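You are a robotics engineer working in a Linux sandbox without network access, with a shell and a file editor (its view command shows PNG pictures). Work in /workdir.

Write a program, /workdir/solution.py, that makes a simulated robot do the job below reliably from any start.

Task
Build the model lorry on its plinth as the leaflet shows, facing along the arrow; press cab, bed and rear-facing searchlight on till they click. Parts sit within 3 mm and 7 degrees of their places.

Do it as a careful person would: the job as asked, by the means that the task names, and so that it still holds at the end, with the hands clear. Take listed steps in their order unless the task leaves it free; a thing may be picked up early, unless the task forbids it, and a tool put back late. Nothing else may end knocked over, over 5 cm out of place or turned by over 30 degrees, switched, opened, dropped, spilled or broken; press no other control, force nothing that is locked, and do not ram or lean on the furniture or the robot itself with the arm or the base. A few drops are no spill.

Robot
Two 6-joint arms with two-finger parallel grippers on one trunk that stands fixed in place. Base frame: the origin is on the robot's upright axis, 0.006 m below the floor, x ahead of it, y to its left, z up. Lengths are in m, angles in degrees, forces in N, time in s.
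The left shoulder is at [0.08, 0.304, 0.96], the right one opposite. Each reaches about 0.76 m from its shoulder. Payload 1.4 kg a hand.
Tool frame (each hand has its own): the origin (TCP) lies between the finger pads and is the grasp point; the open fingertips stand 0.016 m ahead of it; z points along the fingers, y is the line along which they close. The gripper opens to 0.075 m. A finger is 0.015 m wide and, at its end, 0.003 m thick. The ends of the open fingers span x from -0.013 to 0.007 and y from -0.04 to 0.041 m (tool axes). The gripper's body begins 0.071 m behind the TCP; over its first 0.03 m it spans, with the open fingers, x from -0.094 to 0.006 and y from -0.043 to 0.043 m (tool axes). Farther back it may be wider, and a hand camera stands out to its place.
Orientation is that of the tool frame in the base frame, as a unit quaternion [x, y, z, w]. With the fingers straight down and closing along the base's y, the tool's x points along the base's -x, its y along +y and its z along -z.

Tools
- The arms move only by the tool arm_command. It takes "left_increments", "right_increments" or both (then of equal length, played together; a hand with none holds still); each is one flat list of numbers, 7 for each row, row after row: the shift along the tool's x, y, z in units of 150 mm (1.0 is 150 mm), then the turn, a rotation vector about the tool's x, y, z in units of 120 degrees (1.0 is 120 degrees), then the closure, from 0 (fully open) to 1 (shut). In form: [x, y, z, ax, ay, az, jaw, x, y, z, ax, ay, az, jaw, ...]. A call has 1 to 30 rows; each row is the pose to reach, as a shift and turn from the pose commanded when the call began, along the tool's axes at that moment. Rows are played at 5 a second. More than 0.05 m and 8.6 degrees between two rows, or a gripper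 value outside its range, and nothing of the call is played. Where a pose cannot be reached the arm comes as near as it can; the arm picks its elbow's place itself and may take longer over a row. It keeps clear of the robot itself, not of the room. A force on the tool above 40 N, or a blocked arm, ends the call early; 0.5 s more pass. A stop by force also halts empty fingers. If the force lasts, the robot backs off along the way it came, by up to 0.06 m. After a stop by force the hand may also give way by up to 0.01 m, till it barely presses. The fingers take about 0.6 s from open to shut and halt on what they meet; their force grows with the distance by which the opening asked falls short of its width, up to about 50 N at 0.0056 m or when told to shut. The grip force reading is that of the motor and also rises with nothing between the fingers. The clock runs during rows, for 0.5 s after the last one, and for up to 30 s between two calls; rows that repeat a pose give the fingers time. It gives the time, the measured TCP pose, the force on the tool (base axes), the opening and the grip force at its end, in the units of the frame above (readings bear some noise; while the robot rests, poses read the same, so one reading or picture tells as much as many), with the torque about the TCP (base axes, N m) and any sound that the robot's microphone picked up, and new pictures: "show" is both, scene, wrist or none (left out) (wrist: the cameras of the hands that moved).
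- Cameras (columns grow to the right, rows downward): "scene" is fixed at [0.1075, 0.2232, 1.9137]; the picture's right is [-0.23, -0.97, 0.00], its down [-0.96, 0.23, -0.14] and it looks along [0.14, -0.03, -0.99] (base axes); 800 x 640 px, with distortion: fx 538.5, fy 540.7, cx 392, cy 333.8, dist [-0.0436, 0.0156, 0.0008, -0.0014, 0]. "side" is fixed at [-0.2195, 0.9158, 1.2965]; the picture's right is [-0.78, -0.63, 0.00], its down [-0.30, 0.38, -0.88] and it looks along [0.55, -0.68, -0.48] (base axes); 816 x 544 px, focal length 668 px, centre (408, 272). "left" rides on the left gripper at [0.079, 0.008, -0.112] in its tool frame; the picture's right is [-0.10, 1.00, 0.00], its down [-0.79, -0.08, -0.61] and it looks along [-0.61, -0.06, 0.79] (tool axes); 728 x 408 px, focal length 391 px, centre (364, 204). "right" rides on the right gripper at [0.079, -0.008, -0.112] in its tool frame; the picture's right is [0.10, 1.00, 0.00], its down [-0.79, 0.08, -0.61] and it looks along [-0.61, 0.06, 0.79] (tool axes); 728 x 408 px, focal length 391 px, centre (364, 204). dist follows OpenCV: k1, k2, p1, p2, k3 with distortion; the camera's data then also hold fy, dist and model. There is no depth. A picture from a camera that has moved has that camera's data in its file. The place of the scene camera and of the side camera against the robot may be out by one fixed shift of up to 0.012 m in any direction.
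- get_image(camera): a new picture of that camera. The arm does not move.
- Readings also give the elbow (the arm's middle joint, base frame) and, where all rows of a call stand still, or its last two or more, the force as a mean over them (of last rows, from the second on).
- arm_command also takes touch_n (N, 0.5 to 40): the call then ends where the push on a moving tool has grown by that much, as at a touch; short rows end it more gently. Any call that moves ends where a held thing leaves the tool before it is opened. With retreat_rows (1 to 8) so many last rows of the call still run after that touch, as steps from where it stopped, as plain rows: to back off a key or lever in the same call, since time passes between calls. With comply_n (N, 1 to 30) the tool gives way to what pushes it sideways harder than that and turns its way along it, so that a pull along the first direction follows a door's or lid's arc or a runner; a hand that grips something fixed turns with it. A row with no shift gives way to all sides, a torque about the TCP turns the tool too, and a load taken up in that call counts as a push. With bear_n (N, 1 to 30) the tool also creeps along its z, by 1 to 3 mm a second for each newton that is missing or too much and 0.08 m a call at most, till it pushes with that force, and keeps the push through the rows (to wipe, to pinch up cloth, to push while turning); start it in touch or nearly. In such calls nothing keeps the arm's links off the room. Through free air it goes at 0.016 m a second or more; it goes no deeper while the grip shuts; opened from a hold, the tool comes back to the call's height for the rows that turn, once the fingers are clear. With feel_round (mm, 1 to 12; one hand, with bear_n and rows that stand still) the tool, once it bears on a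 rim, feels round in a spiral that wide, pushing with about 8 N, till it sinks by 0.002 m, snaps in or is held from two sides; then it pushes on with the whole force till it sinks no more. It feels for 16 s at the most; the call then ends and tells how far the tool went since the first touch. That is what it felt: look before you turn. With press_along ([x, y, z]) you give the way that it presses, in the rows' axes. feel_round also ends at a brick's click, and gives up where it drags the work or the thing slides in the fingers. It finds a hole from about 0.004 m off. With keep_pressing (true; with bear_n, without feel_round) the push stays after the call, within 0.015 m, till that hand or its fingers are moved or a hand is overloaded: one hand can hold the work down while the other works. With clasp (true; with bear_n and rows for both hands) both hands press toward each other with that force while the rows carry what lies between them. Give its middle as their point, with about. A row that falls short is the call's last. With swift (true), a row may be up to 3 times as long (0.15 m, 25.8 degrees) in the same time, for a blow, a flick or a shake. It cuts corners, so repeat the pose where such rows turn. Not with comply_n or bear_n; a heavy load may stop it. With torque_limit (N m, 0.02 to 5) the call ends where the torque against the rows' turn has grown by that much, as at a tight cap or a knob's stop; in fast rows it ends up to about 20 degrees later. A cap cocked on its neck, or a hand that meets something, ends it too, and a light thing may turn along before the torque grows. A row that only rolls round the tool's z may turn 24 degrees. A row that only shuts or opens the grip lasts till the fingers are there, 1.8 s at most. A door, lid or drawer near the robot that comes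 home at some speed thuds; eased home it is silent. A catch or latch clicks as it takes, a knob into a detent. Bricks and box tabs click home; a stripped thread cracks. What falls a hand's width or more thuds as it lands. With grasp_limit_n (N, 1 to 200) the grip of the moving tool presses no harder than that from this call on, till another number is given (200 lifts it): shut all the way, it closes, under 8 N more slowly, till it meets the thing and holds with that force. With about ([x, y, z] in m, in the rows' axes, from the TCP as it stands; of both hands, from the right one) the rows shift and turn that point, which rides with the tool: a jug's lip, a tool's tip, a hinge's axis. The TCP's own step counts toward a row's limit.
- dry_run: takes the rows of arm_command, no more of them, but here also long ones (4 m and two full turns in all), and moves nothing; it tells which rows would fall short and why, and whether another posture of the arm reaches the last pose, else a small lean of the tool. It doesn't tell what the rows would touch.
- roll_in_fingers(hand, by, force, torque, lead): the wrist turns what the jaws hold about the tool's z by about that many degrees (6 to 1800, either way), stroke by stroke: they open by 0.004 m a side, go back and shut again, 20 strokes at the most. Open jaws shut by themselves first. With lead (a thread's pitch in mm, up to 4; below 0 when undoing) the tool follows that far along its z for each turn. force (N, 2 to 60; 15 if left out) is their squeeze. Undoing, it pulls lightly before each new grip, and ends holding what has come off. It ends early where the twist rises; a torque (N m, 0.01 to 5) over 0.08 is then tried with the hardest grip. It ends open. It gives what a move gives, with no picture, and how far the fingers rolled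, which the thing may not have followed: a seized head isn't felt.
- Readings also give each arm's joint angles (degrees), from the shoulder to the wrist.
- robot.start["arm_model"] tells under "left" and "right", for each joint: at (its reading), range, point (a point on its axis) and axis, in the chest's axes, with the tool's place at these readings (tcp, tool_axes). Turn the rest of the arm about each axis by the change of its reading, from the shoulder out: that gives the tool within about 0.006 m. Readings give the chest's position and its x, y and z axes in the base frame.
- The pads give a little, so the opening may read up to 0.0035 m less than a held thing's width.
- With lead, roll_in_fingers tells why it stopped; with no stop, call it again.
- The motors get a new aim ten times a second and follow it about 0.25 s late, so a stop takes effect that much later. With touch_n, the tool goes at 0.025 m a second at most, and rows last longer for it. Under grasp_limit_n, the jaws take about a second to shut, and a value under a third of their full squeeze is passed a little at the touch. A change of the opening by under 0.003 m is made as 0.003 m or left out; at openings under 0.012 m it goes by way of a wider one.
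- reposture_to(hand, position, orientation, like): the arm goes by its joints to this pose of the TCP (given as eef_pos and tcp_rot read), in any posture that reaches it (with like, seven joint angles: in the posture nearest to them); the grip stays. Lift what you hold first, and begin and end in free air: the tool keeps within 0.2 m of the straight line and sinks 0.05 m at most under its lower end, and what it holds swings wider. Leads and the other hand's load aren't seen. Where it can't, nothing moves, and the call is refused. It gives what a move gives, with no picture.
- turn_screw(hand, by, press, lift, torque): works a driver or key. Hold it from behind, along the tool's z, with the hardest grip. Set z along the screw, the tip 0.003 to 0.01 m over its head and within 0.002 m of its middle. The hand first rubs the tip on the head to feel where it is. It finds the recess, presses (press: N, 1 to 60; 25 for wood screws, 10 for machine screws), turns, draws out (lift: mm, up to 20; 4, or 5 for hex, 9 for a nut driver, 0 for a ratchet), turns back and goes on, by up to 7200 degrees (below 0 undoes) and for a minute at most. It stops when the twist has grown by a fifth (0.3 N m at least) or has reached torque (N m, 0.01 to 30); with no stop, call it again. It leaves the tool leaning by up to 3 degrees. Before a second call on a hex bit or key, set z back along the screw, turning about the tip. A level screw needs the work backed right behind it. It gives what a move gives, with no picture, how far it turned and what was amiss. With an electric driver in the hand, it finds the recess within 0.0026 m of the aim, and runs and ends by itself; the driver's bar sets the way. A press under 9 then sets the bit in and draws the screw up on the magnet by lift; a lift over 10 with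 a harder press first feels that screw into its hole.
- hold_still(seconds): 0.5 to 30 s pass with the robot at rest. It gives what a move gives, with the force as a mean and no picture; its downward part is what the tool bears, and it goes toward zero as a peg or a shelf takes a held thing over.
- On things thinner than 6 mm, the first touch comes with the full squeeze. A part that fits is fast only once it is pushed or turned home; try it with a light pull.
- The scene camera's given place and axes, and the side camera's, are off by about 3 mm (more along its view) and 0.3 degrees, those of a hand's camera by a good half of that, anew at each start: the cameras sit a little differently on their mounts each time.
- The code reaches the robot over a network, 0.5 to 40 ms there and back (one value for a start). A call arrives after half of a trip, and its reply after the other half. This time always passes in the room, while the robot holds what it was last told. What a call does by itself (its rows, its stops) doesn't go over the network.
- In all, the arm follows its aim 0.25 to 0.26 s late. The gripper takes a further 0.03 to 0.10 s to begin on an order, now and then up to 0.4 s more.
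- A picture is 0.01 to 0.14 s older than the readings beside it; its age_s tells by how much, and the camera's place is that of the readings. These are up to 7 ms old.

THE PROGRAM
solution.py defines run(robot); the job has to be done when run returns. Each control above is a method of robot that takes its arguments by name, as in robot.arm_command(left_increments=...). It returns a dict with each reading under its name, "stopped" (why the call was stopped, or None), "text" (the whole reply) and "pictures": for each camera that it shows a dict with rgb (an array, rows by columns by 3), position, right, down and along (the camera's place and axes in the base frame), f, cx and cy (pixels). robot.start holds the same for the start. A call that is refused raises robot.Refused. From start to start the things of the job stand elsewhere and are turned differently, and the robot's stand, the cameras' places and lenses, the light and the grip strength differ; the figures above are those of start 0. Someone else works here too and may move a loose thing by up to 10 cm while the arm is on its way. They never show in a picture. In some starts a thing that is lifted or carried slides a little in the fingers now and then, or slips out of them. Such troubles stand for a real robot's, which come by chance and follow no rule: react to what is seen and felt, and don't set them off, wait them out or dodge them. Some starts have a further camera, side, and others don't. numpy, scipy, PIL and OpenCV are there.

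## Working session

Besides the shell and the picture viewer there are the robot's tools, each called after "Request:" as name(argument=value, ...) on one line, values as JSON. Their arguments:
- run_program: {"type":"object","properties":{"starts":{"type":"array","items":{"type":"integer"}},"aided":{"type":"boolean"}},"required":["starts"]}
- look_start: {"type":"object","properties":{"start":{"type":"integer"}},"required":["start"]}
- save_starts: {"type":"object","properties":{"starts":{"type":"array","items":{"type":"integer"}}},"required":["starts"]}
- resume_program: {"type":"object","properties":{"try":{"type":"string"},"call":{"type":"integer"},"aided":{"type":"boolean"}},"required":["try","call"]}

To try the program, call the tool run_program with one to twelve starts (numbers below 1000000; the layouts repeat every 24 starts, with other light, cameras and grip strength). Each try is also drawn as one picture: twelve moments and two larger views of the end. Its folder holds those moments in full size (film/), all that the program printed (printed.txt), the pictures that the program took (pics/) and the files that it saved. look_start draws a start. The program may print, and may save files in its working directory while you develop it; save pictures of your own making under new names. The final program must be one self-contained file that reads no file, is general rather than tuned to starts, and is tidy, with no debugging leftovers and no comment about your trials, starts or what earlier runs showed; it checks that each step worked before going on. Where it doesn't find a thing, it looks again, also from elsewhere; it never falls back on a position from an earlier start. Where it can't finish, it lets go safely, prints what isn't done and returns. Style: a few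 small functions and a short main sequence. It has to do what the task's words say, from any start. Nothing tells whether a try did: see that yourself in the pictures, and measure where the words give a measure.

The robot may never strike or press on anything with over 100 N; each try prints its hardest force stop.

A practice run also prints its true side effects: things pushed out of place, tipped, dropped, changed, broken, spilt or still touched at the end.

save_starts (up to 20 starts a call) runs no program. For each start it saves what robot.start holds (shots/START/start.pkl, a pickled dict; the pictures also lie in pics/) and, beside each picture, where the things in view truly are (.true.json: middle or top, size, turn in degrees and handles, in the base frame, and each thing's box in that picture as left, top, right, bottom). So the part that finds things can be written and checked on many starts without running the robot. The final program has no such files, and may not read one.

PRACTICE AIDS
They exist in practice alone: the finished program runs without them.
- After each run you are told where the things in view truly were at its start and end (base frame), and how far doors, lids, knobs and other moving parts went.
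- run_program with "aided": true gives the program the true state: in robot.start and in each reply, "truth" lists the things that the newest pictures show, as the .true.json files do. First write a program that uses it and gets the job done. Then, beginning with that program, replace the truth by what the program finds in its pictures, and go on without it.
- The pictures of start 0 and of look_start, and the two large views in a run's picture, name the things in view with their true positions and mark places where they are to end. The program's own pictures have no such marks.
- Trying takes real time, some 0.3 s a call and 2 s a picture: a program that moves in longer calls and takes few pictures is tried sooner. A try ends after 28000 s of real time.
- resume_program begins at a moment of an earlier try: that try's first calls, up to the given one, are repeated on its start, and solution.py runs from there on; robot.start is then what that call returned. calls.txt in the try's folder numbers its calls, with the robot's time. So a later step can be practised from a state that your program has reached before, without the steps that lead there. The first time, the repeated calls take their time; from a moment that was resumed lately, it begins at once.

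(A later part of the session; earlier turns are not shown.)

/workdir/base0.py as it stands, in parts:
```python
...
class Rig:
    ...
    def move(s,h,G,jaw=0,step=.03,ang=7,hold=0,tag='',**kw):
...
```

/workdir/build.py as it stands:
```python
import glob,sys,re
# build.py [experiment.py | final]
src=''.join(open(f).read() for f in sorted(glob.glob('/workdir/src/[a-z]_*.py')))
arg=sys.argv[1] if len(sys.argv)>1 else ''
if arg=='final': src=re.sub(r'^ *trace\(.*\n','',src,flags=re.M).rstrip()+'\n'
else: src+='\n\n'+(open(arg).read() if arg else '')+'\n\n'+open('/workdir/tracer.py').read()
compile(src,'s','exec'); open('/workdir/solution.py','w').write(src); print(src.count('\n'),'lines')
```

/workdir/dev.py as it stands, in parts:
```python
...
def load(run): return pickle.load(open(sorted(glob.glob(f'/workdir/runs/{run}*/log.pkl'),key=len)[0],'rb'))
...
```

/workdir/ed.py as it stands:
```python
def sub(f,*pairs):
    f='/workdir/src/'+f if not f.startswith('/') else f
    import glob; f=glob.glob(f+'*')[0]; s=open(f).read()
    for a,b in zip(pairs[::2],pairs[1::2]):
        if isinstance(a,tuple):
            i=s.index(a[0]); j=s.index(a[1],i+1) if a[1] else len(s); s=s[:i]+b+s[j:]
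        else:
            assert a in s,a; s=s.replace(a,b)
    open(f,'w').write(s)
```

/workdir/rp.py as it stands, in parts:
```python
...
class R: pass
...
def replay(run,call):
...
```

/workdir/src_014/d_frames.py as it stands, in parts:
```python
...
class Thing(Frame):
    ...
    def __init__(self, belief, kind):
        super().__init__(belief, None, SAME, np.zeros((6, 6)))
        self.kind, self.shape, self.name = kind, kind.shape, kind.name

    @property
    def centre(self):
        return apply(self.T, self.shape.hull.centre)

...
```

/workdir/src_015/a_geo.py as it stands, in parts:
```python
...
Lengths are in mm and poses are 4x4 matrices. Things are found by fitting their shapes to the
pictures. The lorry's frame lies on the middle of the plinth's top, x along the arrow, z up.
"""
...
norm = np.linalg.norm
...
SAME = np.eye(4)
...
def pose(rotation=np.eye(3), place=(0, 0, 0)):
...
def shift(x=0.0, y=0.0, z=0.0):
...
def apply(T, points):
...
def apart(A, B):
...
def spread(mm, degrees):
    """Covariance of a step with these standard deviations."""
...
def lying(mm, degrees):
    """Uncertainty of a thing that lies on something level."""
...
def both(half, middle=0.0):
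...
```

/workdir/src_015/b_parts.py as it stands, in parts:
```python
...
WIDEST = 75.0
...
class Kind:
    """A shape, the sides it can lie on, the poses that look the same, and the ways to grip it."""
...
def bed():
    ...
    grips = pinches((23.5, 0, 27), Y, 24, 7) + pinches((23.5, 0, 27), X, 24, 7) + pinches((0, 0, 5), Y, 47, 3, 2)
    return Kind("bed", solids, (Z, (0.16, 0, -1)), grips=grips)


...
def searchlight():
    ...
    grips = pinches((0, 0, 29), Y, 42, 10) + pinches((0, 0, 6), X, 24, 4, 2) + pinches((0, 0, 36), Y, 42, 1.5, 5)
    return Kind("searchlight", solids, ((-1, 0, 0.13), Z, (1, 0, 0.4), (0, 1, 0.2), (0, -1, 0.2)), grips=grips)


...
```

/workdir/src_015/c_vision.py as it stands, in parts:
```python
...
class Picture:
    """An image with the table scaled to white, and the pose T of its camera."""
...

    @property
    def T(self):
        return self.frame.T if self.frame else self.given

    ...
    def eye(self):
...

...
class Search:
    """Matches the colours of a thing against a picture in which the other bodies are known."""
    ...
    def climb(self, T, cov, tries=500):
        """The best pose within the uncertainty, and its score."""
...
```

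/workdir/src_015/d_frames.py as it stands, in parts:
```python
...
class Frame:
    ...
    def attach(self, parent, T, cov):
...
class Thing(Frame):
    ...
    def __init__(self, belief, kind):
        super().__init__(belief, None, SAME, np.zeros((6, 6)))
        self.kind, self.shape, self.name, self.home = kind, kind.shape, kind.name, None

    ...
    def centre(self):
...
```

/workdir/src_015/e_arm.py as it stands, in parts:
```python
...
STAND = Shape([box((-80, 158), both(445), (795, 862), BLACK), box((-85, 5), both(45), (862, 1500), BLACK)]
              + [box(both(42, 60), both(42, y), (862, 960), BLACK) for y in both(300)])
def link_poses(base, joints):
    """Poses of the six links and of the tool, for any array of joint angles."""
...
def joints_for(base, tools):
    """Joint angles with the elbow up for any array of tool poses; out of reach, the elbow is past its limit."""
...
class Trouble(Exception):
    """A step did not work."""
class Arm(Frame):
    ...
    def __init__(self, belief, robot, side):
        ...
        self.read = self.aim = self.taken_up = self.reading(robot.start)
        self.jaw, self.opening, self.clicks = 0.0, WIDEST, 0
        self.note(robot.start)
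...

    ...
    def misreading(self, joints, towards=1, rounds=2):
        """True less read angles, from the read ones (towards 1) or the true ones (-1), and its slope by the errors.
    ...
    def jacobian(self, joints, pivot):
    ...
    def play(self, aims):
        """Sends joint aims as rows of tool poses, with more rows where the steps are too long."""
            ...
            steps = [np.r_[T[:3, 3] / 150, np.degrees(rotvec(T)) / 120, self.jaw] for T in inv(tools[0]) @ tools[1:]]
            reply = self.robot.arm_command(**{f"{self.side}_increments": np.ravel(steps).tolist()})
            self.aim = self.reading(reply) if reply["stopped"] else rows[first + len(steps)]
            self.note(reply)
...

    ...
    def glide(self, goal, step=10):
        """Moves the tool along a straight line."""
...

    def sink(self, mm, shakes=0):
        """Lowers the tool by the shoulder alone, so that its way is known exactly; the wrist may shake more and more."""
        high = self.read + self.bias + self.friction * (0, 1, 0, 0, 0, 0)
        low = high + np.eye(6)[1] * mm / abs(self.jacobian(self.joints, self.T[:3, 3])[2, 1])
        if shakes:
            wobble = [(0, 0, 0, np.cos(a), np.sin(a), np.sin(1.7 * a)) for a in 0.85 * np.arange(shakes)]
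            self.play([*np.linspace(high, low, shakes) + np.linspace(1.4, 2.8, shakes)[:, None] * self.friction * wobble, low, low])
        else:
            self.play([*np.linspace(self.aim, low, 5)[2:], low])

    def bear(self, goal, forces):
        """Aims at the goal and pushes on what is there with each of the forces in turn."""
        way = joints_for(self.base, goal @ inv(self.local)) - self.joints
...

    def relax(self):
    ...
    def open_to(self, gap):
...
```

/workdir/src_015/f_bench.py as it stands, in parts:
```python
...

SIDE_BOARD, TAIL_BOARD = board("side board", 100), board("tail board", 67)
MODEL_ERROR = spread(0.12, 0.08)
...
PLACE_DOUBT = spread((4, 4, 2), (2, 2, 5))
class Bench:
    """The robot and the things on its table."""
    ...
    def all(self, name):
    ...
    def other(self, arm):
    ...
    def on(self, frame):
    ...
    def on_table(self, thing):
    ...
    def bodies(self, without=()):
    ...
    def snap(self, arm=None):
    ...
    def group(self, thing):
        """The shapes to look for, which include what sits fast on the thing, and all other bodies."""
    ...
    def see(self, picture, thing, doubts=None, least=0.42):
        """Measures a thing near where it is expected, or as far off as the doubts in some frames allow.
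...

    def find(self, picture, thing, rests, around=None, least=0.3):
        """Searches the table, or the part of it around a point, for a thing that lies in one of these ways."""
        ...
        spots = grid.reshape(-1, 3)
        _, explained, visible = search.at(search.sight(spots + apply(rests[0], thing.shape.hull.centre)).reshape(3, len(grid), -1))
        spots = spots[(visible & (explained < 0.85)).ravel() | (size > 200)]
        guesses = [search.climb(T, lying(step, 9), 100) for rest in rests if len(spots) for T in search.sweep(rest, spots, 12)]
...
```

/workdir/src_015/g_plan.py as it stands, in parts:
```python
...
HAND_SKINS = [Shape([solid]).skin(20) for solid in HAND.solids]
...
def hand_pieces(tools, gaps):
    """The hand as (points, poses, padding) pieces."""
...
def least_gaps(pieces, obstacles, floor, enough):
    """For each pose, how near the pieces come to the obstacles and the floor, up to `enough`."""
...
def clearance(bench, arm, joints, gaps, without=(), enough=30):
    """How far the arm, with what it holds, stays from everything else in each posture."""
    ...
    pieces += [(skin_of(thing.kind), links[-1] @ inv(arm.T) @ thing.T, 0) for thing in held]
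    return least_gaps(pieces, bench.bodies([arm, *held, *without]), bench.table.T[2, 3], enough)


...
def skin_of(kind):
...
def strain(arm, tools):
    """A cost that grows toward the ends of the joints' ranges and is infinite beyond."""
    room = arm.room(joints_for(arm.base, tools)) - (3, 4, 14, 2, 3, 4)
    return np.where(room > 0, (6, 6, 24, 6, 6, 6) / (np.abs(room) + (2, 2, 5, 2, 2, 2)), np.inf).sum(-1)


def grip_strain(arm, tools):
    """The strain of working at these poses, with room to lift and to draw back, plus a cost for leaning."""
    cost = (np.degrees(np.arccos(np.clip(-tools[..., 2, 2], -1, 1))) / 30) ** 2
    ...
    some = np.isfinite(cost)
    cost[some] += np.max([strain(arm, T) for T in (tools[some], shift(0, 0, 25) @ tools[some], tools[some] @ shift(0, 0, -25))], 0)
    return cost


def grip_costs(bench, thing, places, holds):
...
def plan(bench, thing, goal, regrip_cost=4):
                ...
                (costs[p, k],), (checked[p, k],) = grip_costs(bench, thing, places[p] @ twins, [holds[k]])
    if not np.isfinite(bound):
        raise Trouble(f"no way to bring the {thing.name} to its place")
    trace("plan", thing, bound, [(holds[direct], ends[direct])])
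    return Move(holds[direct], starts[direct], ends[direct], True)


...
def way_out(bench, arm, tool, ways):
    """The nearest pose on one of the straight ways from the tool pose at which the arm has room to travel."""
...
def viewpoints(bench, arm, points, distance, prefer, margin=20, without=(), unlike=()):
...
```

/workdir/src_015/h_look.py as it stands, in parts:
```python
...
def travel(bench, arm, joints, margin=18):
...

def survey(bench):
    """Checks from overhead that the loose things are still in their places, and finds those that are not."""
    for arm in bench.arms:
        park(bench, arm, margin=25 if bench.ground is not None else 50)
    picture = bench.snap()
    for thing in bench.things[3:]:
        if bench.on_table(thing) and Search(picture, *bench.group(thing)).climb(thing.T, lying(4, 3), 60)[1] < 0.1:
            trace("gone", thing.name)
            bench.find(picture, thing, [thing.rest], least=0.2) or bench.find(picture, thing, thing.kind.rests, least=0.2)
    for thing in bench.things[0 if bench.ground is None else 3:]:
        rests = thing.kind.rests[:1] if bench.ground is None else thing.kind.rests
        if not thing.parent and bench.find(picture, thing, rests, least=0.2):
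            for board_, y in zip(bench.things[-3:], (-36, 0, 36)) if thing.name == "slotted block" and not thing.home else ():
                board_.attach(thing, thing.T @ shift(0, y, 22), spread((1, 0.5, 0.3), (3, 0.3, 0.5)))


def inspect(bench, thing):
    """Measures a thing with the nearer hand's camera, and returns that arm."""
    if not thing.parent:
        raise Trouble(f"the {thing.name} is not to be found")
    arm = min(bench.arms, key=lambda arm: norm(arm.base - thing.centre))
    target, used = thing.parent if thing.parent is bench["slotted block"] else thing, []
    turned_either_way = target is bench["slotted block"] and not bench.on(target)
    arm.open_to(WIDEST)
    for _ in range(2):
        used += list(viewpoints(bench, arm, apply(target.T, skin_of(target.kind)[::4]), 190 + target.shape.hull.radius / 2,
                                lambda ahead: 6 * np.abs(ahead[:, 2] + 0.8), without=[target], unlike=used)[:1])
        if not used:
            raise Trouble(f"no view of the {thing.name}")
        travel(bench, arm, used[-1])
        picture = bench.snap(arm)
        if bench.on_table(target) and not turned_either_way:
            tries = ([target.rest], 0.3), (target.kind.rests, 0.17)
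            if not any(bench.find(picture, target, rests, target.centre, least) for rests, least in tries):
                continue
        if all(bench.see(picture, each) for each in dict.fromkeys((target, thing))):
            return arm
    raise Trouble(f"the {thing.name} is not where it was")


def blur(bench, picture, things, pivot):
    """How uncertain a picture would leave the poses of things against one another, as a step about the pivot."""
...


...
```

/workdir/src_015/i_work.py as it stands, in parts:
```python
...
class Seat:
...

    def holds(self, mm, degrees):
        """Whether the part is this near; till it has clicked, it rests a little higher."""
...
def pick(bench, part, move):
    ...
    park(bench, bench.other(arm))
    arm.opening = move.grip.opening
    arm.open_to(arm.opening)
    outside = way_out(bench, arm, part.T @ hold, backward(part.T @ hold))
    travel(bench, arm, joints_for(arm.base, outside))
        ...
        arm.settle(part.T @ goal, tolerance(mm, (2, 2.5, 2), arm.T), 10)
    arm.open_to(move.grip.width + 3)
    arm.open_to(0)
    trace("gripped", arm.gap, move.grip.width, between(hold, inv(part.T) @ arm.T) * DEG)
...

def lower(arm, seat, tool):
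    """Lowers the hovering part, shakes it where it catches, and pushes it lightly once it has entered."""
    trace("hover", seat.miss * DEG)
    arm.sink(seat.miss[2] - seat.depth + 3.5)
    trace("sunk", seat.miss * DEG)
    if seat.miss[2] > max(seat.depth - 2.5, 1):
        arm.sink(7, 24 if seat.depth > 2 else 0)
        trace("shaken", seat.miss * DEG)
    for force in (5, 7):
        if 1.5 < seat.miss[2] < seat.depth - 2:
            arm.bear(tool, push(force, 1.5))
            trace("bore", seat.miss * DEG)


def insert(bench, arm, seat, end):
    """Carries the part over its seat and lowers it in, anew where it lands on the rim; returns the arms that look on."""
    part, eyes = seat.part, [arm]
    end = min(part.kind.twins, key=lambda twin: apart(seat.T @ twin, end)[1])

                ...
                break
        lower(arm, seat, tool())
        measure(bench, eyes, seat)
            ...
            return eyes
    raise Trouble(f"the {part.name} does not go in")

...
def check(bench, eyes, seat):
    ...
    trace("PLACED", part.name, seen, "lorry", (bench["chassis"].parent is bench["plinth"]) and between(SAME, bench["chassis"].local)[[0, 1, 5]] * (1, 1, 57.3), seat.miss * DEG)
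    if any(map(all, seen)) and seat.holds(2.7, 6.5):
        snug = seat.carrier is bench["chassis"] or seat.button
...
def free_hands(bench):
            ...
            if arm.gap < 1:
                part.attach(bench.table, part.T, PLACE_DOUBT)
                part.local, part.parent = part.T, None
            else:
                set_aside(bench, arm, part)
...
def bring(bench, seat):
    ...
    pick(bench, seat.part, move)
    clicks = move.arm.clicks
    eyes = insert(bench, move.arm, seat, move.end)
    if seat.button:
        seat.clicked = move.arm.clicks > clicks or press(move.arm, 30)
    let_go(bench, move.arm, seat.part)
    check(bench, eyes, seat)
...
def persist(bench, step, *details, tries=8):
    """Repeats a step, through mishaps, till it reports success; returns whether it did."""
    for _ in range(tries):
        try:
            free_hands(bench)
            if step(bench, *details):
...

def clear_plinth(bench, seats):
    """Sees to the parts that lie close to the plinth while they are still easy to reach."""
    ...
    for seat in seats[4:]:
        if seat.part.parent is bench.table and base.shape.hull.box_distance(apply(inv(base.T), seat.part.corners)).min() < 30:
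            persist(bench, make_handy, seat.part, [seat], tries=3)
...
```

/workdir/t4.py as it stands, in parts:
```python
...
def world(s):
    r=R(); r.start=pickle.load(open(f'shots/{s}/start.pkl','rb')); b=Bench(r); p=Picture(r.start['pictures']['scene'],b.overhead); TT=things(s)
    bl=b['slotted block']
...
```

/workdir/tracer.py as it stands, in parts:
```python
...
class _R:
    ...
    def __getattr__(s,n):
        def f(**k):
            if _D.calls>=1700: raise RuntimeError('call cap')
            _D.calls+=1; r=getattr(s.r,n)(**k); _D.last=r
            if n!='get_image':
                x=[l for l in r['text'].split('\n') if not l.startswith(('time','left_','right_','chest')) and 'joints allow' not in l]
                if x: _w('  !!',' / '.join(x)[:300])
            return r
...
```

```bash
cd /workdir && grep -h "!!" runs/01[45]_start*/log.txt | sed 's/.*!! //; s/[0-9.]\+/N/g' | cut -c1-110 | sort | uniq -c | sort -rn | head; python3 - <<'E'
from ed import sub
sub('b_',"((-1, 0, 0.13), Z, (1, 0, 0.4), (0, 1, 0.2), (0, -1, 0.2)), grips=grips)","ups, grips=grips)",
"""    return Kind("searchlight\"""","""    ups = (-1, 0, 0.13), Z, (1, 0, 0.29), (1, 0, -0.82), *[(x, s, 0.15) for x in (0, 1.1) for s in (1, -1)]
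    return Kind("searchlight\"""",
"(Z, (0.16, 0, -1)), grips","(Z, (0.16, 0, -1), -X, Y, -Y), grips")
sub('e_',"self.jaw, self.opening, self.clicks = 0.0, WIDEST, 0","self.jaw, self.opening, self.clicks, self.caution, self.mishaps = 0.0, WIDEST, 0, 1, []",
"""            reply = self.robot.arm_command(**{f"{self.side}_increments": np.ravel(steps).tolist()})
""","""            order = {f"{self.side}_increments": np.ravel(steps).tolist()}
            if "fall short" in self.robot.dry_run(**order)["text"]:
                raise Trouble(f"the {self.side} arm would not get there")
            reply = self.robot.arm_command(**order)
""",
("    def sink(self","    def bear("),'''    def sink(self, mm, shakes=0):
        """Lowers the tool by the shoulder alone, so that its way is known exactly; the wrist may shake more and more."""
        high = self.read + self.bias
        high[1] = max(high[1] + self.friction[1], self.aim[1])
        low = high + np.eye(6)[1] * mm / abs(self.jacobian(self.joints, self.T[:3, 3])[2, 1])
        if shakes:
            wobble = [(0, 0, 0, np.cos(a), np.sin(a), np.sin(1.7 * a)) for a in 0.85 * np.arange(shakes)]
            self.play([*np.linspace(high, low, shakes) + np.linspace(1.4, 2.8, shakes)[:, None] * self.friction * wobble, low, low])
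        else:
            self.play([*np.linspace(self.aim, low, 5)[2:], low])

''')
sub('g_',"""    return least_gaps(pieces, bench.bodies([arm, *held, *without]), bench.table.T[2, 3], enough)
""","""    room = least_gaps(pieces, bench.bodies([arm, *held, *without]), bench.table.T[2, 3], enough)
    near = (links[-1][:, 0, 3] < 340) & (room > 0)
    if near.any():
        as_read = link_poses(arm.base, joints[near] - arm.misreading(joints[near], -1, 1)[0])[-1]
        pieces = hand_pieces(as_read, np.broadcast_to(gaps, near.shape)[near])
        room[near] = np.minimum(room[near], least_gaps(pieces, [(STAND, SAME)], -np.inf, enough + 8) - 8)
    return room


def roomy_opening(bench, arm, tool, least):
    \"\"\"The opening, from `least` upward, that leaves the fingers most room at a tool pose.\"\"\"
    gaps = np.minimum(least + np.arange(0, 21, 4), WIDEST)
    joints = joints_for(arm.base, np.array([tool] * len(gaps)))
    things = [thing for thing in bench.things if thing.parent]
    fingers = least_gaps(hand_pieces(np.array([tool] * len(gaps)), gaps)[len(HAND_SKINS):], [(t.shape, t.T) for t in things], -np.inf, 14)
    room = clearance(bench, arm, joints, gaps, enough=5)
    return gaps[np.where(room > room[0] - 0.3, fingers, -np.inf).argmax()]
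""",
"- (3, 4, 14, 2, 3, 4)\n","- arm.caution * np.array([3, 4, 14, 2, 3, 4])\n",
'''plus a cost for leaning."""''','''plus costs for leaning and for past mishaps."""''',
"""tools[some] @ shift(0, 0, -25))], 0)
""","""tools[some] @ shift(0, 0, -25))], 0)
    for T in arm.mishaps:
        cost[some] += 5 * np.exp(-(((tools[some] - T) * (2.5, 2.5, 2.5, 0.015)) ** 2).sum((1, 2)))
""",
("    if not np.isfinite(bound):","    trace(\"plan\", thing, bound"),'''    if not np.isfinite(bound):
        for arm in bench.arms:
            arm.caution *= 0.75
        raise Trouble(f"no way to bring the {thing.name} to its place")
''')
sub('f_',("    def find(self","        _, explained"),'''    def find(self, picture, thing, rests, least, around=(500, 0), reach=(440, 800)):
        """Searches the table, or the part of it around a point, for a thing that lies in one of these ways."""
        search = (LeafletSearch if thing.name == "leaflet" else Search)(picture, *self.group(thing))
        size = thing.shape.hull.radius
        step = max(5, size / 14)
        x, y = (np.arange(*both(half, middle), step) for half, middle in zip(np.ones(2) * reach, around))
        grid = np.stack(np.meshgrid(x, y, [self.table.T[2, 3]]), -1)
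        spots = grid.reshape(-1, 3)
        possible = np.ones(len(spots), bool) if self.ground is None else (self.ground[:, :2] @ spots[:, :2].T + self.ground[:, 2:]).max(0) < 110
        for spot in thing.missed_at[-2:] if picture.frame is self.overhead else ():
            possible &= norm((spots - spot)[:, :2], axis=1) > 30
''',"spots = spots[(visible & (explained < 0.85)).ravel() | (size > 200)]","spots = spots[possible & (visible & (explained < 0.85)).ravel() | (size > 200)]")
sub('d_',"self.kind, self.shape, self.name, self.home = kind, kind.shape, kind.name, None","""self.kind, self.shape, self.name = kind, kind.shape, kind.name
        self.home, self.missed_at = None, []

    def lose(self):
        self.local, self.parent = self.T, None""")
sub('h_',("def survey(","def blur("),'''def survey(bench):
    """Checks from overhead that the loose things are still in their places, and finds those that are not."""
    first = bench.ground is None
    for arm in bench.arms:
        park(bench, arm, margin=50 if first else 25)
    picture = bench.snap()
    for thing in bench.things[0 if first else 3:-3 if first else None]:
        if not thing.parent and bench.find(picture, thing, thing.kind.rests[:1 if first else None], 0.2):
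            for board_, y in zip(bench.things[-3:], (-36, 0, 36)) if first and thing.name == "slotted block" else ():
                board_.attach(thing, thing.T @ shift(0, y, 22), spread((1, 0.5, 0.3), (3, 0.3, 0.5)))
    for thing in bench.things[3:]:
        if bench.on_table(thing):
            score = Search(picture, *bench.group(thing)).climb(thing.T, lying(4, 3), 60)[1]
            if score < 0.1:
                trace("gone", thing.name, score)
                bench.find(picture, thing, [thing.rest], 0.2 + max(score, 0))


def look_at(bench, points, distance, margin=20, without=(), unlike=()):
    """Takes a picture of the points with the nearer hand's camera; returns that arm and the picture."""
    arm = min(bench.arms, key=lambda arm: norm(arm.base - points.mean(0)))
    park(bench, bench.other(arm))
    arm.open_to(WIDEST)
    postures = viewpoints(bench, arm, points, distance, lambda ahead: 6 * np.abs(ahead[:, 2] + 0.8), margin, without, unlike)
    if not len(postures):
        raise Trouble("no hand gets a view")
    travel(bench, arm, postures[0], margin)
    return arm, bench.snap(arm)


def hunt(bench, thing):
    """Looks for a lost thing with the hands' cameras, from where it was last known outward."""
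    spots = np.array(list(itertools.product(range(280, 800, 190), range(-570, 600, 190), [1])))
    spots = sorted(spots[(bench.ground @ spots.T).max(0) < 90, :2], key=lambda spot: norm(spot - thing.centre[:2]))
    for spot in spots:
        with contextlib.suppress(Trouble):
            _, picture = look_at(bench, np.array([[*spot, bench.table.T[2, 3]]]), 300, 75)
            if bench.find(picture, thing, thing.kind.rests, 0.3, spot, 130):
                return
    raise Trouble(f"the {thing.name} is not to be found")


def inspect(bench, thing):
    """Measures a thing with a hand's camera, and returns that arm."""
    target, used = thing.parent if thing.parent is bench["slotted block"] else thing, []
    if not target.parent:
        hunt(bench, target)
    turned_either_way = target is bench["slotted block"] and not bench.on(target)
    for _ in range(2):
        points = apply(target.T, skin_of(target.kind)[::4])
        arm, picture = look_at(bench, points, 190 + target.shape.hull.radius / 2, without=[target], unlike=used)
        used.append(arm.joints)
        for rests, least, reach in (([target.rest], 0.3, 30), (target.kind.rests, 0.17, 70)):
            found = turned_either_way or not bench.on_table(target) or bench.find(picture, target, rests, least, points.mean(0), reach)
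            if found and all(bench.see(picture, each) for each in dict.fromkeys((target, thing))):
                return arm
    if target is not thing and found and bench.see(picture, target):
        target = thing
    target.missed_at.append(points.mean(0))
    target.lose()
    raise Trouble(f"the {target.name} is not where it was")


''')
sub('i_',"""    arm.opening = move.grip.opening
""","""    arm.opening = roomy_opening(bench, arm, part.T @ hold, move.grip.opening)
""",
"""    arm.open_to(move.grip.width + 3)
""","""    if apart(arm.T, part.T @ hold)[0] > 7:
        raise Trouble(f"the fingers do not get round the {part.name}")
    arm.opening = move.grip.opening
    arm.open_to(move.grip.width + 3)
""",
("    def holds(self","    @property\n    def filled"),'''    def holds(self, mm, degrees, sideways=0):
        """Whether the part is this near, with more leeway sideways; till it has clicked, it rests a little higher."""
        miss = self.miss
        high = miss[2] - np.clip(miss[2], 0, 3) * bool(self.button and not self.clicked)
        return norm(miss[:2]) < mm + sideways and abs(high) < mm and np.degrees(norm(miss[3:])) < degrees

''',
("def lower(","def insert("),'''def lower(arm, seat, tool):
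    """Lowers the hovering part, shakes it where it catches, and pushes it lightly once it has entered."""
    trace("hover", seat.miss * DEG)
    arm.sink(seat.miss[2] - seat.depth + 3.5)
    for _ in range(3):
        if seat.miss[2] > seat.depth + 1:
            arm.sink(4)
    trace("sunk", seat.miss * DEG)
    if seat.miss[2] > max(seat.depth - 2.5, 1):
        arm.sink(5, 24 if seat.depth > 2 else 0)
        trace("shaken", seat.miss * DEG)
    for force in (5, 7):
        if 1.5 < seat.miss[2] < seat.depth - 0.5:
            arm.bear(tool, push(force, 1.5))
            trace("bore", seat.miss * DEG)


''',
("        lower(arm, seat, tool())","    raise Trouble(f\"the {part.name} does not go in\")"),'''        clicks = arm.clicks
        lower(arm, seat, tool())
        measure(bench, eyes, seat)
        trace("LOWERED", part.name, attempt, seat.miss * DEG)
        if seat.button and arm.clicks == clicks and (seat.holds(2.5, 6) or norm(seat.miss[:2]) < 1.3) and not press(arm, 30):
            arm.relax()
            measure(bench, eyes, seat)
            trace("UNCLICKED", seat.miss * DEG)
        seat.clicked = bool(seat.button) and arm.clicks > clicks
        if seat.clicked or (seat.holds(2.5, 6) if seat.depth else seat.miss[2] < 3):
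            return eyes
''',
"""    arm.open_to(arm.opening)
    arm.glide(way_out(bench, arm, arm.T, backward""","""    arm.open_to(arm.opening and roomy_opening(bench, arm, arm.T, arm.opening))
    arm.glide(way_out(bench, arm, arm.T, backward""",
"if any(map(all, seen)) and seat.holds(2.7, 6.5):","if seat.clicked or (any(map(all, seen)) and seat.holds(2.7, 6.5, 1.5 * (seat.depth > 2))):",
"""                part.attach(bench.table, part.T, PLACE_DOUBT)
                part.local, part.parent = part.T, None
""","""                part.lose()
""",
"""    clicks = move.arm.clicks
    eyes = insert(bench, move.arm, seat, move.end)
    if seat.button:
        seat.clicked = move.arm.clicks > clicks or press(move.arm, 30)
""","""    eyes = insert(bench, move.arm, seat, move.end)
""",
("    for _ in range(tries):\n        try:\n            free_hands","def clear_plinth"),'''    for arm in bench.arms:
        arm.caution, arm.mishaps = 1, []
    for _ in range(tries):
        try:
            free_hands(bench)
            if step(bench, *details):
                return True
        except (Trouble, bench.robot.Refused) as trouble:
            trace("TROUBLE", trouble)
            print(f"Setback: {trouble}")
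            for arm in bench.arms:
                arm.mishaps.append(arm.T)
    return False


''',".min() < 30:",".min() < 60:")
sub('/workdir/tracer.py',"        def f(**k):\n","""        def f(**k):
            if n=='dry_run':
                r=s.r.dry_run(**k)
                if 'every row' not in r['text']: _w('  !! dry',r['text'][:200])
                return r
""")
E
grep -n "slotted block" src/h_look.py src_015/h_look.py | cut -c1-170; grep -n "things\[-3:\]" src/*.py | cut -c1-120
```

```text
     33 heard: snap
     30 left hand out of reach, approached as far as the arm can: row N (row N: the arm would meet the robot's body; s
     10 left hand out of reach, approached as far as the arm can: row N (row N: joint N at its end (N is at the should
      1 stopped in row N (right hand): the held thing left the tool; the commanded pose is now the measured one
      1 right hand out of reach, approached as far as the arm can: row N (row N: the arm can't take that pose from thi
      1 heard: thud
      1 heard: pop
src/h_look.py:22:            for board_, y in zip(bench.things[-3:], (-36, 0, 36)) if first and thing.name == "slotted block" else ():
src/h_look.py:58:    target, used = thing.parent if thing.parent is bench["slotted block"] else thing, []
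src/h_look.py:61:    turned_either_way = target is bench["slotted block"] and not bench.on(target)
src_015/h_look.py:26:            for board_, y in zip(bench.things[-3:], (-36, 0, 36)) if thing.name == "slotted block" and not thing.home else ():
src_015/h_look.py:35:    target, used = thing.parent if thing.parent is bench["slotted block"] else thing, []
src_015/h_look.py:36:    turned_either_way = target is bench["slotted block"] and not bench.on(target)
src/h_look.py:22:            for board_, y in zip(bench.things[-3:], (-36, 0, 36)) if first and thing.name == "slotted b
src/i_work.py:295:    if part in bench.things[-3:]:
src/i_work.py:296:        slot = shift(0, 36 * (bench.things[-3:].index(part) - 1), 22)
```

```bash
cd /workdir && python3 - <<'E'
from ed import sub
sub('f_',"""        self.ground = None
""","""        self.ground = None
        for board_, y in zip(self.things[-3:], (-36, 0, 36)):
            board_.attach(self["slotted block"], shift(0, y, 22), spread((1, 0.5, 0.3), (3, 0.3, 0.5)))
""")
sub('h_',("    for thing in bench.things[0 if first","    for thing in bench.things[3:]:\n        if bench.on_table"),'''    for thing in bench.things[0 if first else 3:]:
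        if not thing.parent:
            bench.find(picture, thing, thing.kind.rests[:1 if first else None], 0.2)
''',("    if target is not thing and found","def blur("),'''    missing = thing if target is thing or (found and bench.see(picture, target)) else target
    missing.missed_at.append(points.mean(0))
    if missing is target or len(missing.missed_at) > 2:
        missing.lose()
    raise Trouble(f"the {missing.name} is not where it was")


''',"for thing in bench.things if thing.parent])","for thing in bench.on(bench.table)])")
sub('i_',"""            if arm.gap < 1:
                part.lose()""","""            arm.relax()
            if arm.gap < 1:
                part.lose()""")
E
cat > t11.py <<'E'
from rp import *
G=[]; dev.trace=lambda k,*a:G.append((k,a))
for c in (1252,1254,1259):
    b,p,a=replay('15_13',c); t=b['searchlight']; t0=time.time(); r=b.find(p,t,t.kind.rests,.17,t.centre,70); print(r,G[-1][1][3].round(2),t.centre.round(),t.T[2,:3].round(2),b.see(p,t),G[-1][1][2].score.round(2),round(time.time()-t0,1))
from lay import things
o=[]
for s in range(24):
    r=R(); r.start=pickle.load(open(f'shots/{s}/start.pkl','rb')); b=Bench(r); p=Picture(r.start['pictures']['scene'],b.overhead)
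    for t in b.things[:6]: b.find(p,t,t.kind.rests[:1],.2)
    tr=[x for x in things(s) if x['name']=='tail board']
    o.append('%d:%.2f/%s'%(s,G[-1][1][3],tr and round(norm(np.array(tr[0]['centre'][:2])*1000-b['tail board'].centre[:2]))))
print(*o)
E
python3 t11.py
```

```text
True 0.4 [376. 227. 761.] [ 0.76  0.01 -0.64] True 0.6 1.6
True 0.49 [378. 227. 761.] [ 0.76 -0.01 -0.65] True 0.73 1.9
True 0.41 [377. 228. 761.] [ 0.76  0.   -0.65] True 0.64 1.3
0:0.45/11 1:0.50/18 2:0.47/6 3:0.42/8 4:0.21/9 5:0.43/4 6:0.43/6 7:0.40/9 8:0.32/6 9:0.48/5 10:0.42/9 11:0.48/11 12:0.44/12 13:0.45/1 14:0.47/3 15:0.43/11 16:0.45/11 17:0.23/11 18:0.51/6 19:0.47/16 20:0.48/7 21:0.46/9 22:0.38/9 23:0.49/16
```

```bash
cd /workdir && (python3 t4b.py 4 7 11 15 0 1 2 3 5 6 8 9 > /tmp/a.txt & python3 t4b.py 10 12 13 14 16 17 18 19 20 21 22 23 > /tmp/b.txt; wait); cat /tmp/a.txt /tmp/b.txt | grep "FAIL\|^1[015] \|Error"; python3 build.py
```

```text
11 9s [sea 25 r1 76/101] rad rl15/7
15 9s cab rr17/61 sea rr30/46
10 31s cab rr16/60 [slo 30 r15 313/19] sea r10/75
2085 lines
```

Request:
run_program(starts=[0,6,7,9,10,11,12,15])

```text
start 0: the program ran to its end; ended at 88 s after 38 calls; force stops 0; side effects: none; picture: runs/017_start0/film.png
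truly, at the start (base frame, m): wheel axle middle [0.264, 0.182, 0.767], turned 6.0 degrees; wheel axle middle [0.452, 0.456, 0.767], turned 127.0 degrees; wheel axle middle [0.452, 0.626, 0.767], turned 0.0 degrees; lorry chassis middle [0.252, 0.461, 0.764], turned -75.0 degrees; model radiator middle [0.577, 0.029, 0.766], turned 88.0 degrees; lorry bonnet middle [0.455, -0.31, 0.764], turned 100.0 degrees; spare wheel middle [0.113, 0.498, 0.753], turned -135.0 degrees; side board middle [0.532, -0.09, 0.768], turned -100.0 degrees; side board middle [0.568, -0.097, 0.768], turned -100.0 degrees; tail board middle [0.603, -0.103, 0.768], turned -100.0 degrees; lorry cab middle [0.363, -0.183, 0.77], turned 162.0 degrees; lorry bed middle [0.358, 0.019, 0.772], turned 142.0 degrees; searchlight middle [0.545, -0.25, 0.764], turned -56.0 degrees; slotted block middle [0.568, -0.097, 0.755], turned -100.0 degrees; leaflet middle [0.689, 0.324, 0.879], turned -75.0 degrees
truly, at the end (base frame, m): wheel axle middle [0.264, 0.182, 0.767], turned 6.0 degrees; wheel axle middle [0.452, 0.456, 0.767], turned 127.0 degrees; wheel axle middle [0.452, 0.626, 0.767], turned 0.0 degrees; lorry chassis middle [0.252, 0.461, 0.764], turned -75.0 degrees; model radiator middle [0.577, 0.029, 0.766], turned 88.0 degrees; lorry bonnet middle [0.455, -0.31, 0.764], turned 100.0 degrees; spare wheel middle [0.113, 0.498, 0.753], turned -135.0 degrees; side board middle [0.532, -0.09, 0.768], turned -100.0 degrees; side board middle [0.568, -0.097, 0.768], turned -100.0 degrees; tail board middle [0.603, -0.103, 0.768], turned -100.0 degrees; lorry cab middle [0.363, -0.183, 0.77], turned 162.0 degrees; lorry bed middle [0.358, 0.019, 0.772], turned 142.0 degrees; searchlight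 middle [0.545, -0.25, 0.764], turned -56.0 degrees; leaflet middle [0.689, 0.324, 0.879], turned -75.0 degrees; slotted block middle [0.568, -0.097, 0.755], turned -100.0 degrees
Setback: the left arm would not get there
Setback: the left arm would not get there
Setback: the left arm would not get there
Setback: the left arm would not get there
Setback: the left arm would not get there
Not done: the whole lorry

start 6: the program ran to its end; ended at 1024 s after 974 calls; force stops 0; side effects: none; picture: runs/017_start6/film.png
truly, at the start (base frame, m): wheel axle middle [0.425, 0.297, 0.764], turned -167.0 degrees; wheel axle middle [0.526, 0.339, 0.764], turned -178.0 degrees; wheel axle middle [0.503, 0.553, 0.764], turned 25.0 degrees; lorry chassis middle [0.258, 0.356, 0.76], turned -84.0 degrees; model radiator middle [0.455, -0.369, 0.763], turned 50.0 degrees; lorry bonnet middle [0.374, -0.393, 0.761], turned -178.0 degrees; spare wheel middle [0.337, 0.044, 0.75], turned 66.0 degrees; side board middle [0.607, -0.167, 0.765], turned -86.0 degrees; side board middle [0.643, -0.165, 0.765], turned -86.0 degrees; tail board middle [0.679, -0.162, 0.765], turned -86.0 degrees; lorry cab middle [0.429, -0.253, 0.767], turned 99.0 degrees; lorry bed middle [0.304, -0.267, 0.768], turned 31.0 degrees; searchlight middle [0.571, -0.273, 0.761], turned 13.0 degrees; leaflet middle [0.719, 0.158, 0.876], turned -76.0 degrees
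truly, at the end (base frame, m): wheel axle middle [0.438, 0.13, 0.778], turned -85.0 degrees; wheel axle middle [0.452, -0.033, 0.778], turned 95.0 degrees; wheel axle middle [0.448, 0.014, 0.778], turned 95.0 degrees; lorry chassis middle [0.444, 0.059, 0.79], turned -85.0 degrees; model radiator middle [0.435, 0.161, 0.818], turned -85.0 degrees; lorry bonnet middle [0.437, 0.128, 0.816], turned -85.0 degrees; spare wheel middle [0.337, 0.044, 0.75], turned 66.0 degrees; side board middle [0.607, -0.167, 0.765], turned -86.0 degrees; side board middle [0.643, -0.165, 0.765], turned -86.0 degrees; tail board middle [0.679, -0.162, 0.765], turned -86.0 degrees; lorry cab middle [0.429, -0.253, 0.767], turned 99.0 degrees; lorry bed middle [0.297, -0.349, 0.768], turned 32.0 degrees; searchlight middle [0.571, -0.273, 0.761], turned 13.0 degrees; leaflet middle [0.719, 0.158, 0.876], turned -76.0 degrees; slotted block middle [0.643, -0.165, 0.751], turned -86.0 degrees
Setback: the left arm would not get there
Setback: the right arm would not get there
Setback: the right arm would not get there
Setback: the right arm would not get there
Setback: the left arm would not get there
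Setback: the left arm would not get there
Setback: the left arm would not get there
Setback: the right arm would not get there
Setback: the left arm would not get there
Setback: the left arm would not get there
Setback: the left arm would not get there
Setback: the left arm would not get there
Setback: the left arm would not get there
Setback: the left arm would not get there
Setback: the left arm would not get there
Setback: the left arm would not get there
Setback: the left arm would not get there
Setback: the left arm would not get there
Not done: cab, bed, spare wheel, side board, side board, tail board, searchlight

start 7: the program ran to its end; ended at 883 s after 791 calls; force stops 0; side effects: none; picture: runs/017_start7/film.png
truly, at the start (base frame, m): wheel axle middle [0.469, 0.115, 0.769], turned -143.0 degrees; wheel axle middle [0.664, 0.395, 0.769], turned 126.0 degrees; wheel axle middle [0.644, 0.295, 0.769], turned -74.0 degrees; lorry chassis middle [0.479, 0.342, 0.765], turned -93.0 degrees; model radiator middle [0.625, -0.204, 0.768], turned 166.0 degrees; lorry bonnet middle [0.74, -0.29, 0.766], turned 70.0 degrees; spare wheel middle [0.397, -0.009, 0.755], turned -178.0 degrees; side board middle [0.525, -0.336, 0.77], turned -79.0 degrees; side board middle [0.56, -0.329, 0.77], turned -79.0 degrees; tail board middle [0.595, -0.322, 0.77], turned -79.0 degrees; lorry cab middle [0.461, -0.454, 0.772], turned -174.0 degrees; lorry bed middle [0.357, -0.384, 0.773], turned 94.0 degrees; searchlight middle [0.453, -0.08, 0.766], turned -8.0 degrees; slotted block middle [0.56, -0.329, 0.756], turned -79.0 degrees
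truly, at the end (base frame, m): wheel axle middle [0.604, 0.058, 0.783], turned -96.0 degrees; wheel axle middle [0.591, -0.057, 0.783], turned 84.0 degrees; wheel axle middle [0.586, -0.104, 0.785], turned -95.0 degrees; lorry chassis middle [0.596, -0.013, 0.796], turned -96.0 degrees; model radiator middle [0.638, -0.208, 0.756], turned 166.0 degrees; lorry bonnet middle [0.603, 0.057, 0.821], turned 84.0 degrees; spare wheel middle [0.397, -0.009, 0.755], turned -178.0 degrees; side board middle [0.525, -0.336, 0.77], turned -79.0 degrees; side board middle [0.56, -0.329, 0.77], turned -79.0 degrees; tail board middle [0.595, -0.322, 0.77], turned -79.0 degrees; lorry cab middle [0.461, -0.454, 0.772], turned -174.0 degrees; lorry bed middle [0.357, -0.384, 0.773], turned 94.0 degrees; searchlight middle [0.453, -0.08, 0.766], turned -8.0 degrees
Setback: the grip on the axle failed
Setback: the grip on the radiator failed
Setback: no way to bring the radiator to its place
Setback: no way to bring the radiator to its place
Setback: no way to bring the radiator to its place
Setback: no way to bring the radiator to its place
Setback: no way to bring the radiator to its place
Setback: no way to bring the radiator to its place
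Setback: no way to bring the radiator to its place
Not done: radiator, cab, bed, spare wheel, side board, side board, tail board, searchlight

start 9: the program ran to its end; ended at 136 s after 66 calls; force stops 0; side effects: none; picture: runs/017_start9/film.png
truly, at the start (base frame, m): wheel axle middle [0.583, 0.246, 0.757], turned -160.0 degrees; wheel axle middle [0.391, 0.049, 0.757], turned -171.0 degrees; wheel axle middle [0.674, 0.378, 0.757], turned 7.0 degrees; lorry chassis middle [0.411, 0.404, 0.754], turned -92.0 degrees; model radiator middle [0.398, -0.055, 0.756], turned -119.0 degrees; lorry bonnet middle [0.301, -0.044, 0.754], turned -39.0 degrees; spare wheel middle [0.643, 0.09, 0.743], turned 30.0 degrees; side board middle [0.547, -0.321, 0.758], turned -71.0 degrees; side board middle [0.581, -0.309, 0.758], turned -71.0 degrees; tail board middle [0.615, -0.298, 0.758], turned -71.0 degrees; lorry cab middle [0.359, -0.372, 0.76], turned -82.0 degrees; lorry bed middle [0.346, -0.176, 0.761], turned 86.0 degrees; searchlight middle [0.494, -0.203, 0.755], turned -15.0 degrees; slotted block middle [0.581, -0.309, 0.745], turned -71.0 degrees
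truly, at the end (base frame, m): wheel axle middle [0.583, 0.246, 0.757], turned -160.0 degrees; wheel axle middle [0.391, 0.049, 0.757], turned -171.0 degrees; wheel axle middle [0.674, 0.378, 0.757], turned 7.0 degrees; lorry chassis middle [0.411, 0.404, 0.754], turned -92.0 degrees; model radiator middle [0.398, -0.055, 0.756], turned -119.0 degrees; lorry bonnet middle [0.301, -0.044, 0.754], turned -39.0 degrees; spare wheel middle [0.643, 0.09, 0.743], turned 30.0 degrees; side board middle [0.547, -0.321, 0.758], turned -71.0 degrees; side board middle [0.581, -0.309, 0.758], turned -71.0 degrees; tail board middle [0.615, -0.298, 0.758], turned -71.0 degrees; lorry cab middle [0.359, -0.372, 0.76], turned -82.0 degrees; lorry bed middle [0.346, -0.176, 0.761], turned 86.0 degrees; searchlight middle [0.494, -0.203, 0.755], turned -15.0 degrees; slotted block middle [0.581, -0.309, 0.745], turned -71.0 degrees; leaflet middle [0.814, -0.032, 0.869], turned -93.0 degrees
Setback: the right arm would not get there
Setback: the left arm would not get there
Setback: the left arm would not get there
Setback: the left arm would not get there
Setback: the left arm would not get there
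Not done: the whole lorry

start 10: the program ran to its end; ended at 103 s after 45 calls; force stops 0; side effects: none; picture: runs/017_start10/film.png
truly, at the start (base frame, m): wheel axle middle [0.466, 0.401, 0.752], turned 25.0 degrees; wheel axle middle [0.329, 0.168, 0.752], turned -84.0 degrees; wheel axle middle [0.363, 0.601, 0.752], turned 3.0 degrees; lorry chassis middle [0.231, 0.4, 0.749], turned -82.0 degrees; model radiator middle [0.444, -0.199, 0.751], turned -77.0 degrees; lorry bonnet middle [0.375, 0.087, 0.749], turned 86.0 degrees; spare wheel middle [0.238, 0.118, 0.738], turned -53.0 degrees; side board middle [0.559, -0.129, 0.753], turned -69.0 degrees; side board middle [0.593, -0.116, 0.753], turned -69.0 degrees; tail board middle [0.626, -0.103, 0.753], turned -69.0 degrees; lorry cab middle [0.448, -0.093, 0.755], turned 18.0 degrees; lorry bed middle [0.313, -0.091, 0.756], turned 132.0 degrees; searchlight middle [0.476, -0.279, 0.749], turned -147.0 degrees; leaflet middle [0.74, 0.167, 0.864], turned -76.0 degrees
truly, at the end (base frame, m): wheel axle middle [0.466, 0.401, 0.752], turned 25.0 degrees; wheel axle middle [0.329, 0.168, 0.752], turned -84.0 degrees; wheel axle middle [0.363, 0.601, 0.752], turned 3.0 degrees; lorry chassis middle [0.231, 0.4, 0.749], turned -82.0 degrees; model radiator middle [0.444, -0.199, 0.751], turned -77.0 degrees; lorry bonnet middle [0.375, 0.087, 0.749], turned 86.0 degrees; spare wheel middle [0.238, 0.118, 0.738], turned -53.0 degrees; side board middle [0.559, -0.129, 0.753], turned -69.0 degrees; side board middle [0.593, -0.116, 0.753], turned -69.0 degrees; tail board middle [0.626, -0.103, 0.753], turned -69.0 degrees; lorry cab middle [0.448, -0.093, 0.755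], turned 18.0 degrees; lorry bed middle [0.313, -0.091, 0.756], turned 132.0 degrees; searchlight middle [0.476, -0.279, 0.749], turned -147.0 degrees
Setback: the left arm would not get there
Setback: the left arm would not get there
Setback: the left arm would not get there
Not done: the whole lorry

start 11: the program ran to its end; ended at 1222 s after 1200 calls; force stops 0; side effects: none; picture: runs/017_start11/film.png
truly, at the start (base frame, m): wheel axle middle [0.431, 0.237, 0.756], turned -105.0 degrees; wheel axle middle [0.317, 0.318, 0.756], turned 86.0 degrees; wheel axle middle [0.54, 0.362, 0.756], turned -7.0 degrees; lorry chassis middle [0.279, 0.145, 0.753], turned 80.0 degrees; model radiator middle [0.52, -0.144, 0.755], turned 51.0 degrees; lorry bonnet middle [0.333, -0.362, 0.753], turned -93.0 degrees; spare wheel middle [0.534, 0.195, 0.742], turned -65.0 degrees; side board middle [0.394, -0.285, 0.757], turned -111.0 degrees; side board middle [0.427, -0.298, 0.757], turned -111.0 degrees; tail board middle [0.461, -0.311, 0.757], turned -111.0 degrees; lorry cab middle [0.297, -0.219, 0.759], turned -157.0 degrees; lorry bed middle [0.269, -0.062, 0.76], turned -169.0 degrees; searchlight middle [0.396, -0.131, 0.753], turned -154.0 degrees; slotted block middle [0.427, -0.298, 0.744], turned -111.0 degrees; leaflet middle [0.686, 0.047, 0.868], turned -92.0 degrees
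truly, at the end (base frame, m): wheel axle middle [0.427, 0.115, 0.77], turned -90.0 degrees; wheel axle middle [0.425, -0.049, 0.771], turned 90.0 degrees; wheel axle middle [0.426, -0.001, 0.77], turned -90.0 degrees; lorry chassis middle [0.426, 0.043, 0.782], turned -90.0 degrees; model radiator middle [0.426, 0.146, 0.81], turned -91.0 degrees; lorry bonnet middle [0.426, 0.113, 0.808], turned 89.0 degrees; spare wheel middle [0.534, 0.195, 0.742], turned -65.0 degrees; side board middle [0.394, -0.285, 0.757], turned -111.0 degrees; side board middle [0.427, -0.298, 0.757], turned -111.0 degrees; tail board middle [0.461, -0.311, 0.757], turned -111.0 degrees; lorry cab middle [0.426, 0.067, 0.824], turned -90.0 degrees; lorry bed middle [0.269, -0.062, 0.76], turned -169.0 degrees; searchlight middle [0.396, -0.131, 0.753], turned -154.0 degrees; leaflet middle [0.686, 0.047, 0.868], turned -92.0 degrees; slotted block middle [0.427, -0.298, 0.744], turned -111.0 degrees
Setback: the right arm would not get there
Setback: the right arm would not get there
Setback: the left arm was stopped: stopped in row 9 (left hand): the held thing left the tool; the commanded pose is now the measured one
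Setback: the right arm would not get there
Setback: the right arm would not get there
Setback: the right arm would not get there
Setback: the right arm would not get there
Setback: the right arm would not get there
Setback: the right arm would not get there
Setback: the right arm would not get there
Setback: the right arm would not get there
Setback: the right arm would not get there
Setback: the right arm would not get there
Setback: the right arm would not get there
Setback: the right arm would not get there
Setback: the right arm would not get there
Setback: the right arm would not get there
Setback: the right arm would not get there
Not done: bed, spare wheel, side board, side board, tail board, searchlight

start 12: the program ran to its end; ended at 101 s after 42 calls; force stops 0; side effects: none; picture: runs/017_start12/film.png
truly, at the start (base frame, m): wheel axle middle [0.538, 0.208, 0.751], turned -167.0 degrees; wheel axle middle [0.55, 0.337, 0.751], turned -37.0 degrees; wheel axle middle [0.426, 0.373, 0.751], turned 85.0 degrees; lorry chassis middle [0.355, 0.078, 0.748], turned -99.0 degrees; model radiator middle [0.297, -0.525, 0.75], turned 84.0 degrees; lorry bonnet middle [0.738, -0.313, 0.748], turned 96.0 degrees; spare wheel middle [0.615, 0.069, 0.737], turned -104.0 degrees; side board middle [0.589, -0.285, 0.752], turned -108.0 degrees; side board middle [0.623, -0.296, 0.752], turned -108.0 degrees; tail board middle [0.658, -0.307, 0.752], turned -108.0 degrees; lorry cab middle [0.492, -0.472, 0.754], turned -40.0 degrees; lorry bed middle [0.308, -0.304, 0.755], turned 100.0 degrees; searchlight middle [0.514, -0.337, 0.748], turned -90.0 degrees
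truly, at the end (base frame, m): wheel axle middle [0.538, 0.208, 0.751], turned -167.0 degrees; wheel axle middle [0.55, 0.337, 0.751], turned -37.0 degrees; wheel axle middle [0.426, 0.373, 0.751], turned 85.0 degrees; lorry chassis middle [0.355, 0.078, 0.748], turned -99.0 degrees; model radiator middle [0.297, -0.525, 0.75], turned 84.0 degrees; lorry bonnet middle [0.738, -0.313, 0.748], turned 96.0 degrees; spare wheel middle [0.615, 0.069, 0.737], turned -104.0 degrees; side board middle [0.589, -0.285, 0.752], turned -108.0 degrees; side board middle [0.623, -0.296, 0.752], turned -108.0 degrees; tail board middle [0.658, -0.307, 0.752], turned -108.0 degrees; lorry cab middle [0.492, -0.472, 0.754], turned -40.0 degrees; lorry bed middle [0.308, -0.304, 0.755], turned 100.0 degrees; searchlight middle [0.514, -0.337, 0.748], turned -90.0 degrees
Setback: the left arm would not get there
Setback: the left arm would not get there
Setback: the left arm would not get there
Not done: the whole lorry

start 15: the program ran to its end; ended at 36 s after 12 calls; force stops 0; side effects: none; picture: runs/017_start15/film.png
truly, at the start (base frame, m): wheel axle middle [0.316, -0.002, 0.753], turned -23.0 degrees; wheel axle middle [0.614, 0.147, 0.753], turned -117.0 degrees; wheel axle middle [0.49, 0.041, 0.753], turned 25.0 degrees; lorry chassis middle [0.284, 0.308, 0.75], turned -114.0 degrees; model radiator middle [0.258, -0.565, 0.752], turned 29.0 degrees; lorry bonnet middle [0.475, -0.307, 0.75], turned -13.0 degrees; spare wheel middle [0.25, 0.103, 0.739], turned 53.0 degrees; side board middle [0.363, -0.421, 0.754], turned -111.0 degrees; side board middle [0.397, -0.433, 0.754], turned -111.0 degrees; tail board middle [0.431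, -0.446, 0.754], turned -111.0 degrees; lorry cab middle [0.225, -0.374, 0.756], turned -38.0 degrees; lorry bed middle [0.272, -0.141, 0.758], turned 70.0 degrees; searchlight middle [0.317, -0.26, 0.75], turned -70.0 degrees; slotted block middle [0.397, -0.433, 0.741], turned -111.0 degrees; paint bottle middle [0.686, -0.658, 0.803], turned -98.0 degrees
truly, at the end (base frame, m): wheel axle middle [0.316, -0.002, 0.753], turned -23.0 degrees; wheel axle middle [0.614, 0.147, 0.753], turned -117.0 degrees; wheel axle middle [0.49, 0.041, 0.753], turned 25.0 degrees; lorry chassis middle [0.284, 0.308, 0.75], turned -114.0 degrees; model radiator middle [0.258, -0.565, 0.752], turned 29.0 degrees; lorry bonnet middle [0.475, -0.307, 0.75], turned -13.0 degrees; spare wheel middle [0.25, 0.103, 0.739], turned 53.0 degrees; side board middle [0.363, -0.421, 0.754], turned -111.0 degrees; side board middle [0.397, -0.433, 0.754], turned -111.0 degrees; tail board middle [0.431, -0.446, 0.754], turned -111.0 degrees; lorry cab middle [0.225, -0.374, 0.756], turned -38.0 degrees; lorry bed middle [0.272, -0.141, 0.758], turned 70.0 degrees; searchlight middle [0.317, -0.26, 0.75], turned -70.0 degrees; slotted block middle [0.397, -0.433, 0.741], turned -111.0 degrees
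Setback: the left arm would not get there
Setback: the left arm would not get there
Setback: the left arm would not get there
Not done: the whole lorry
```

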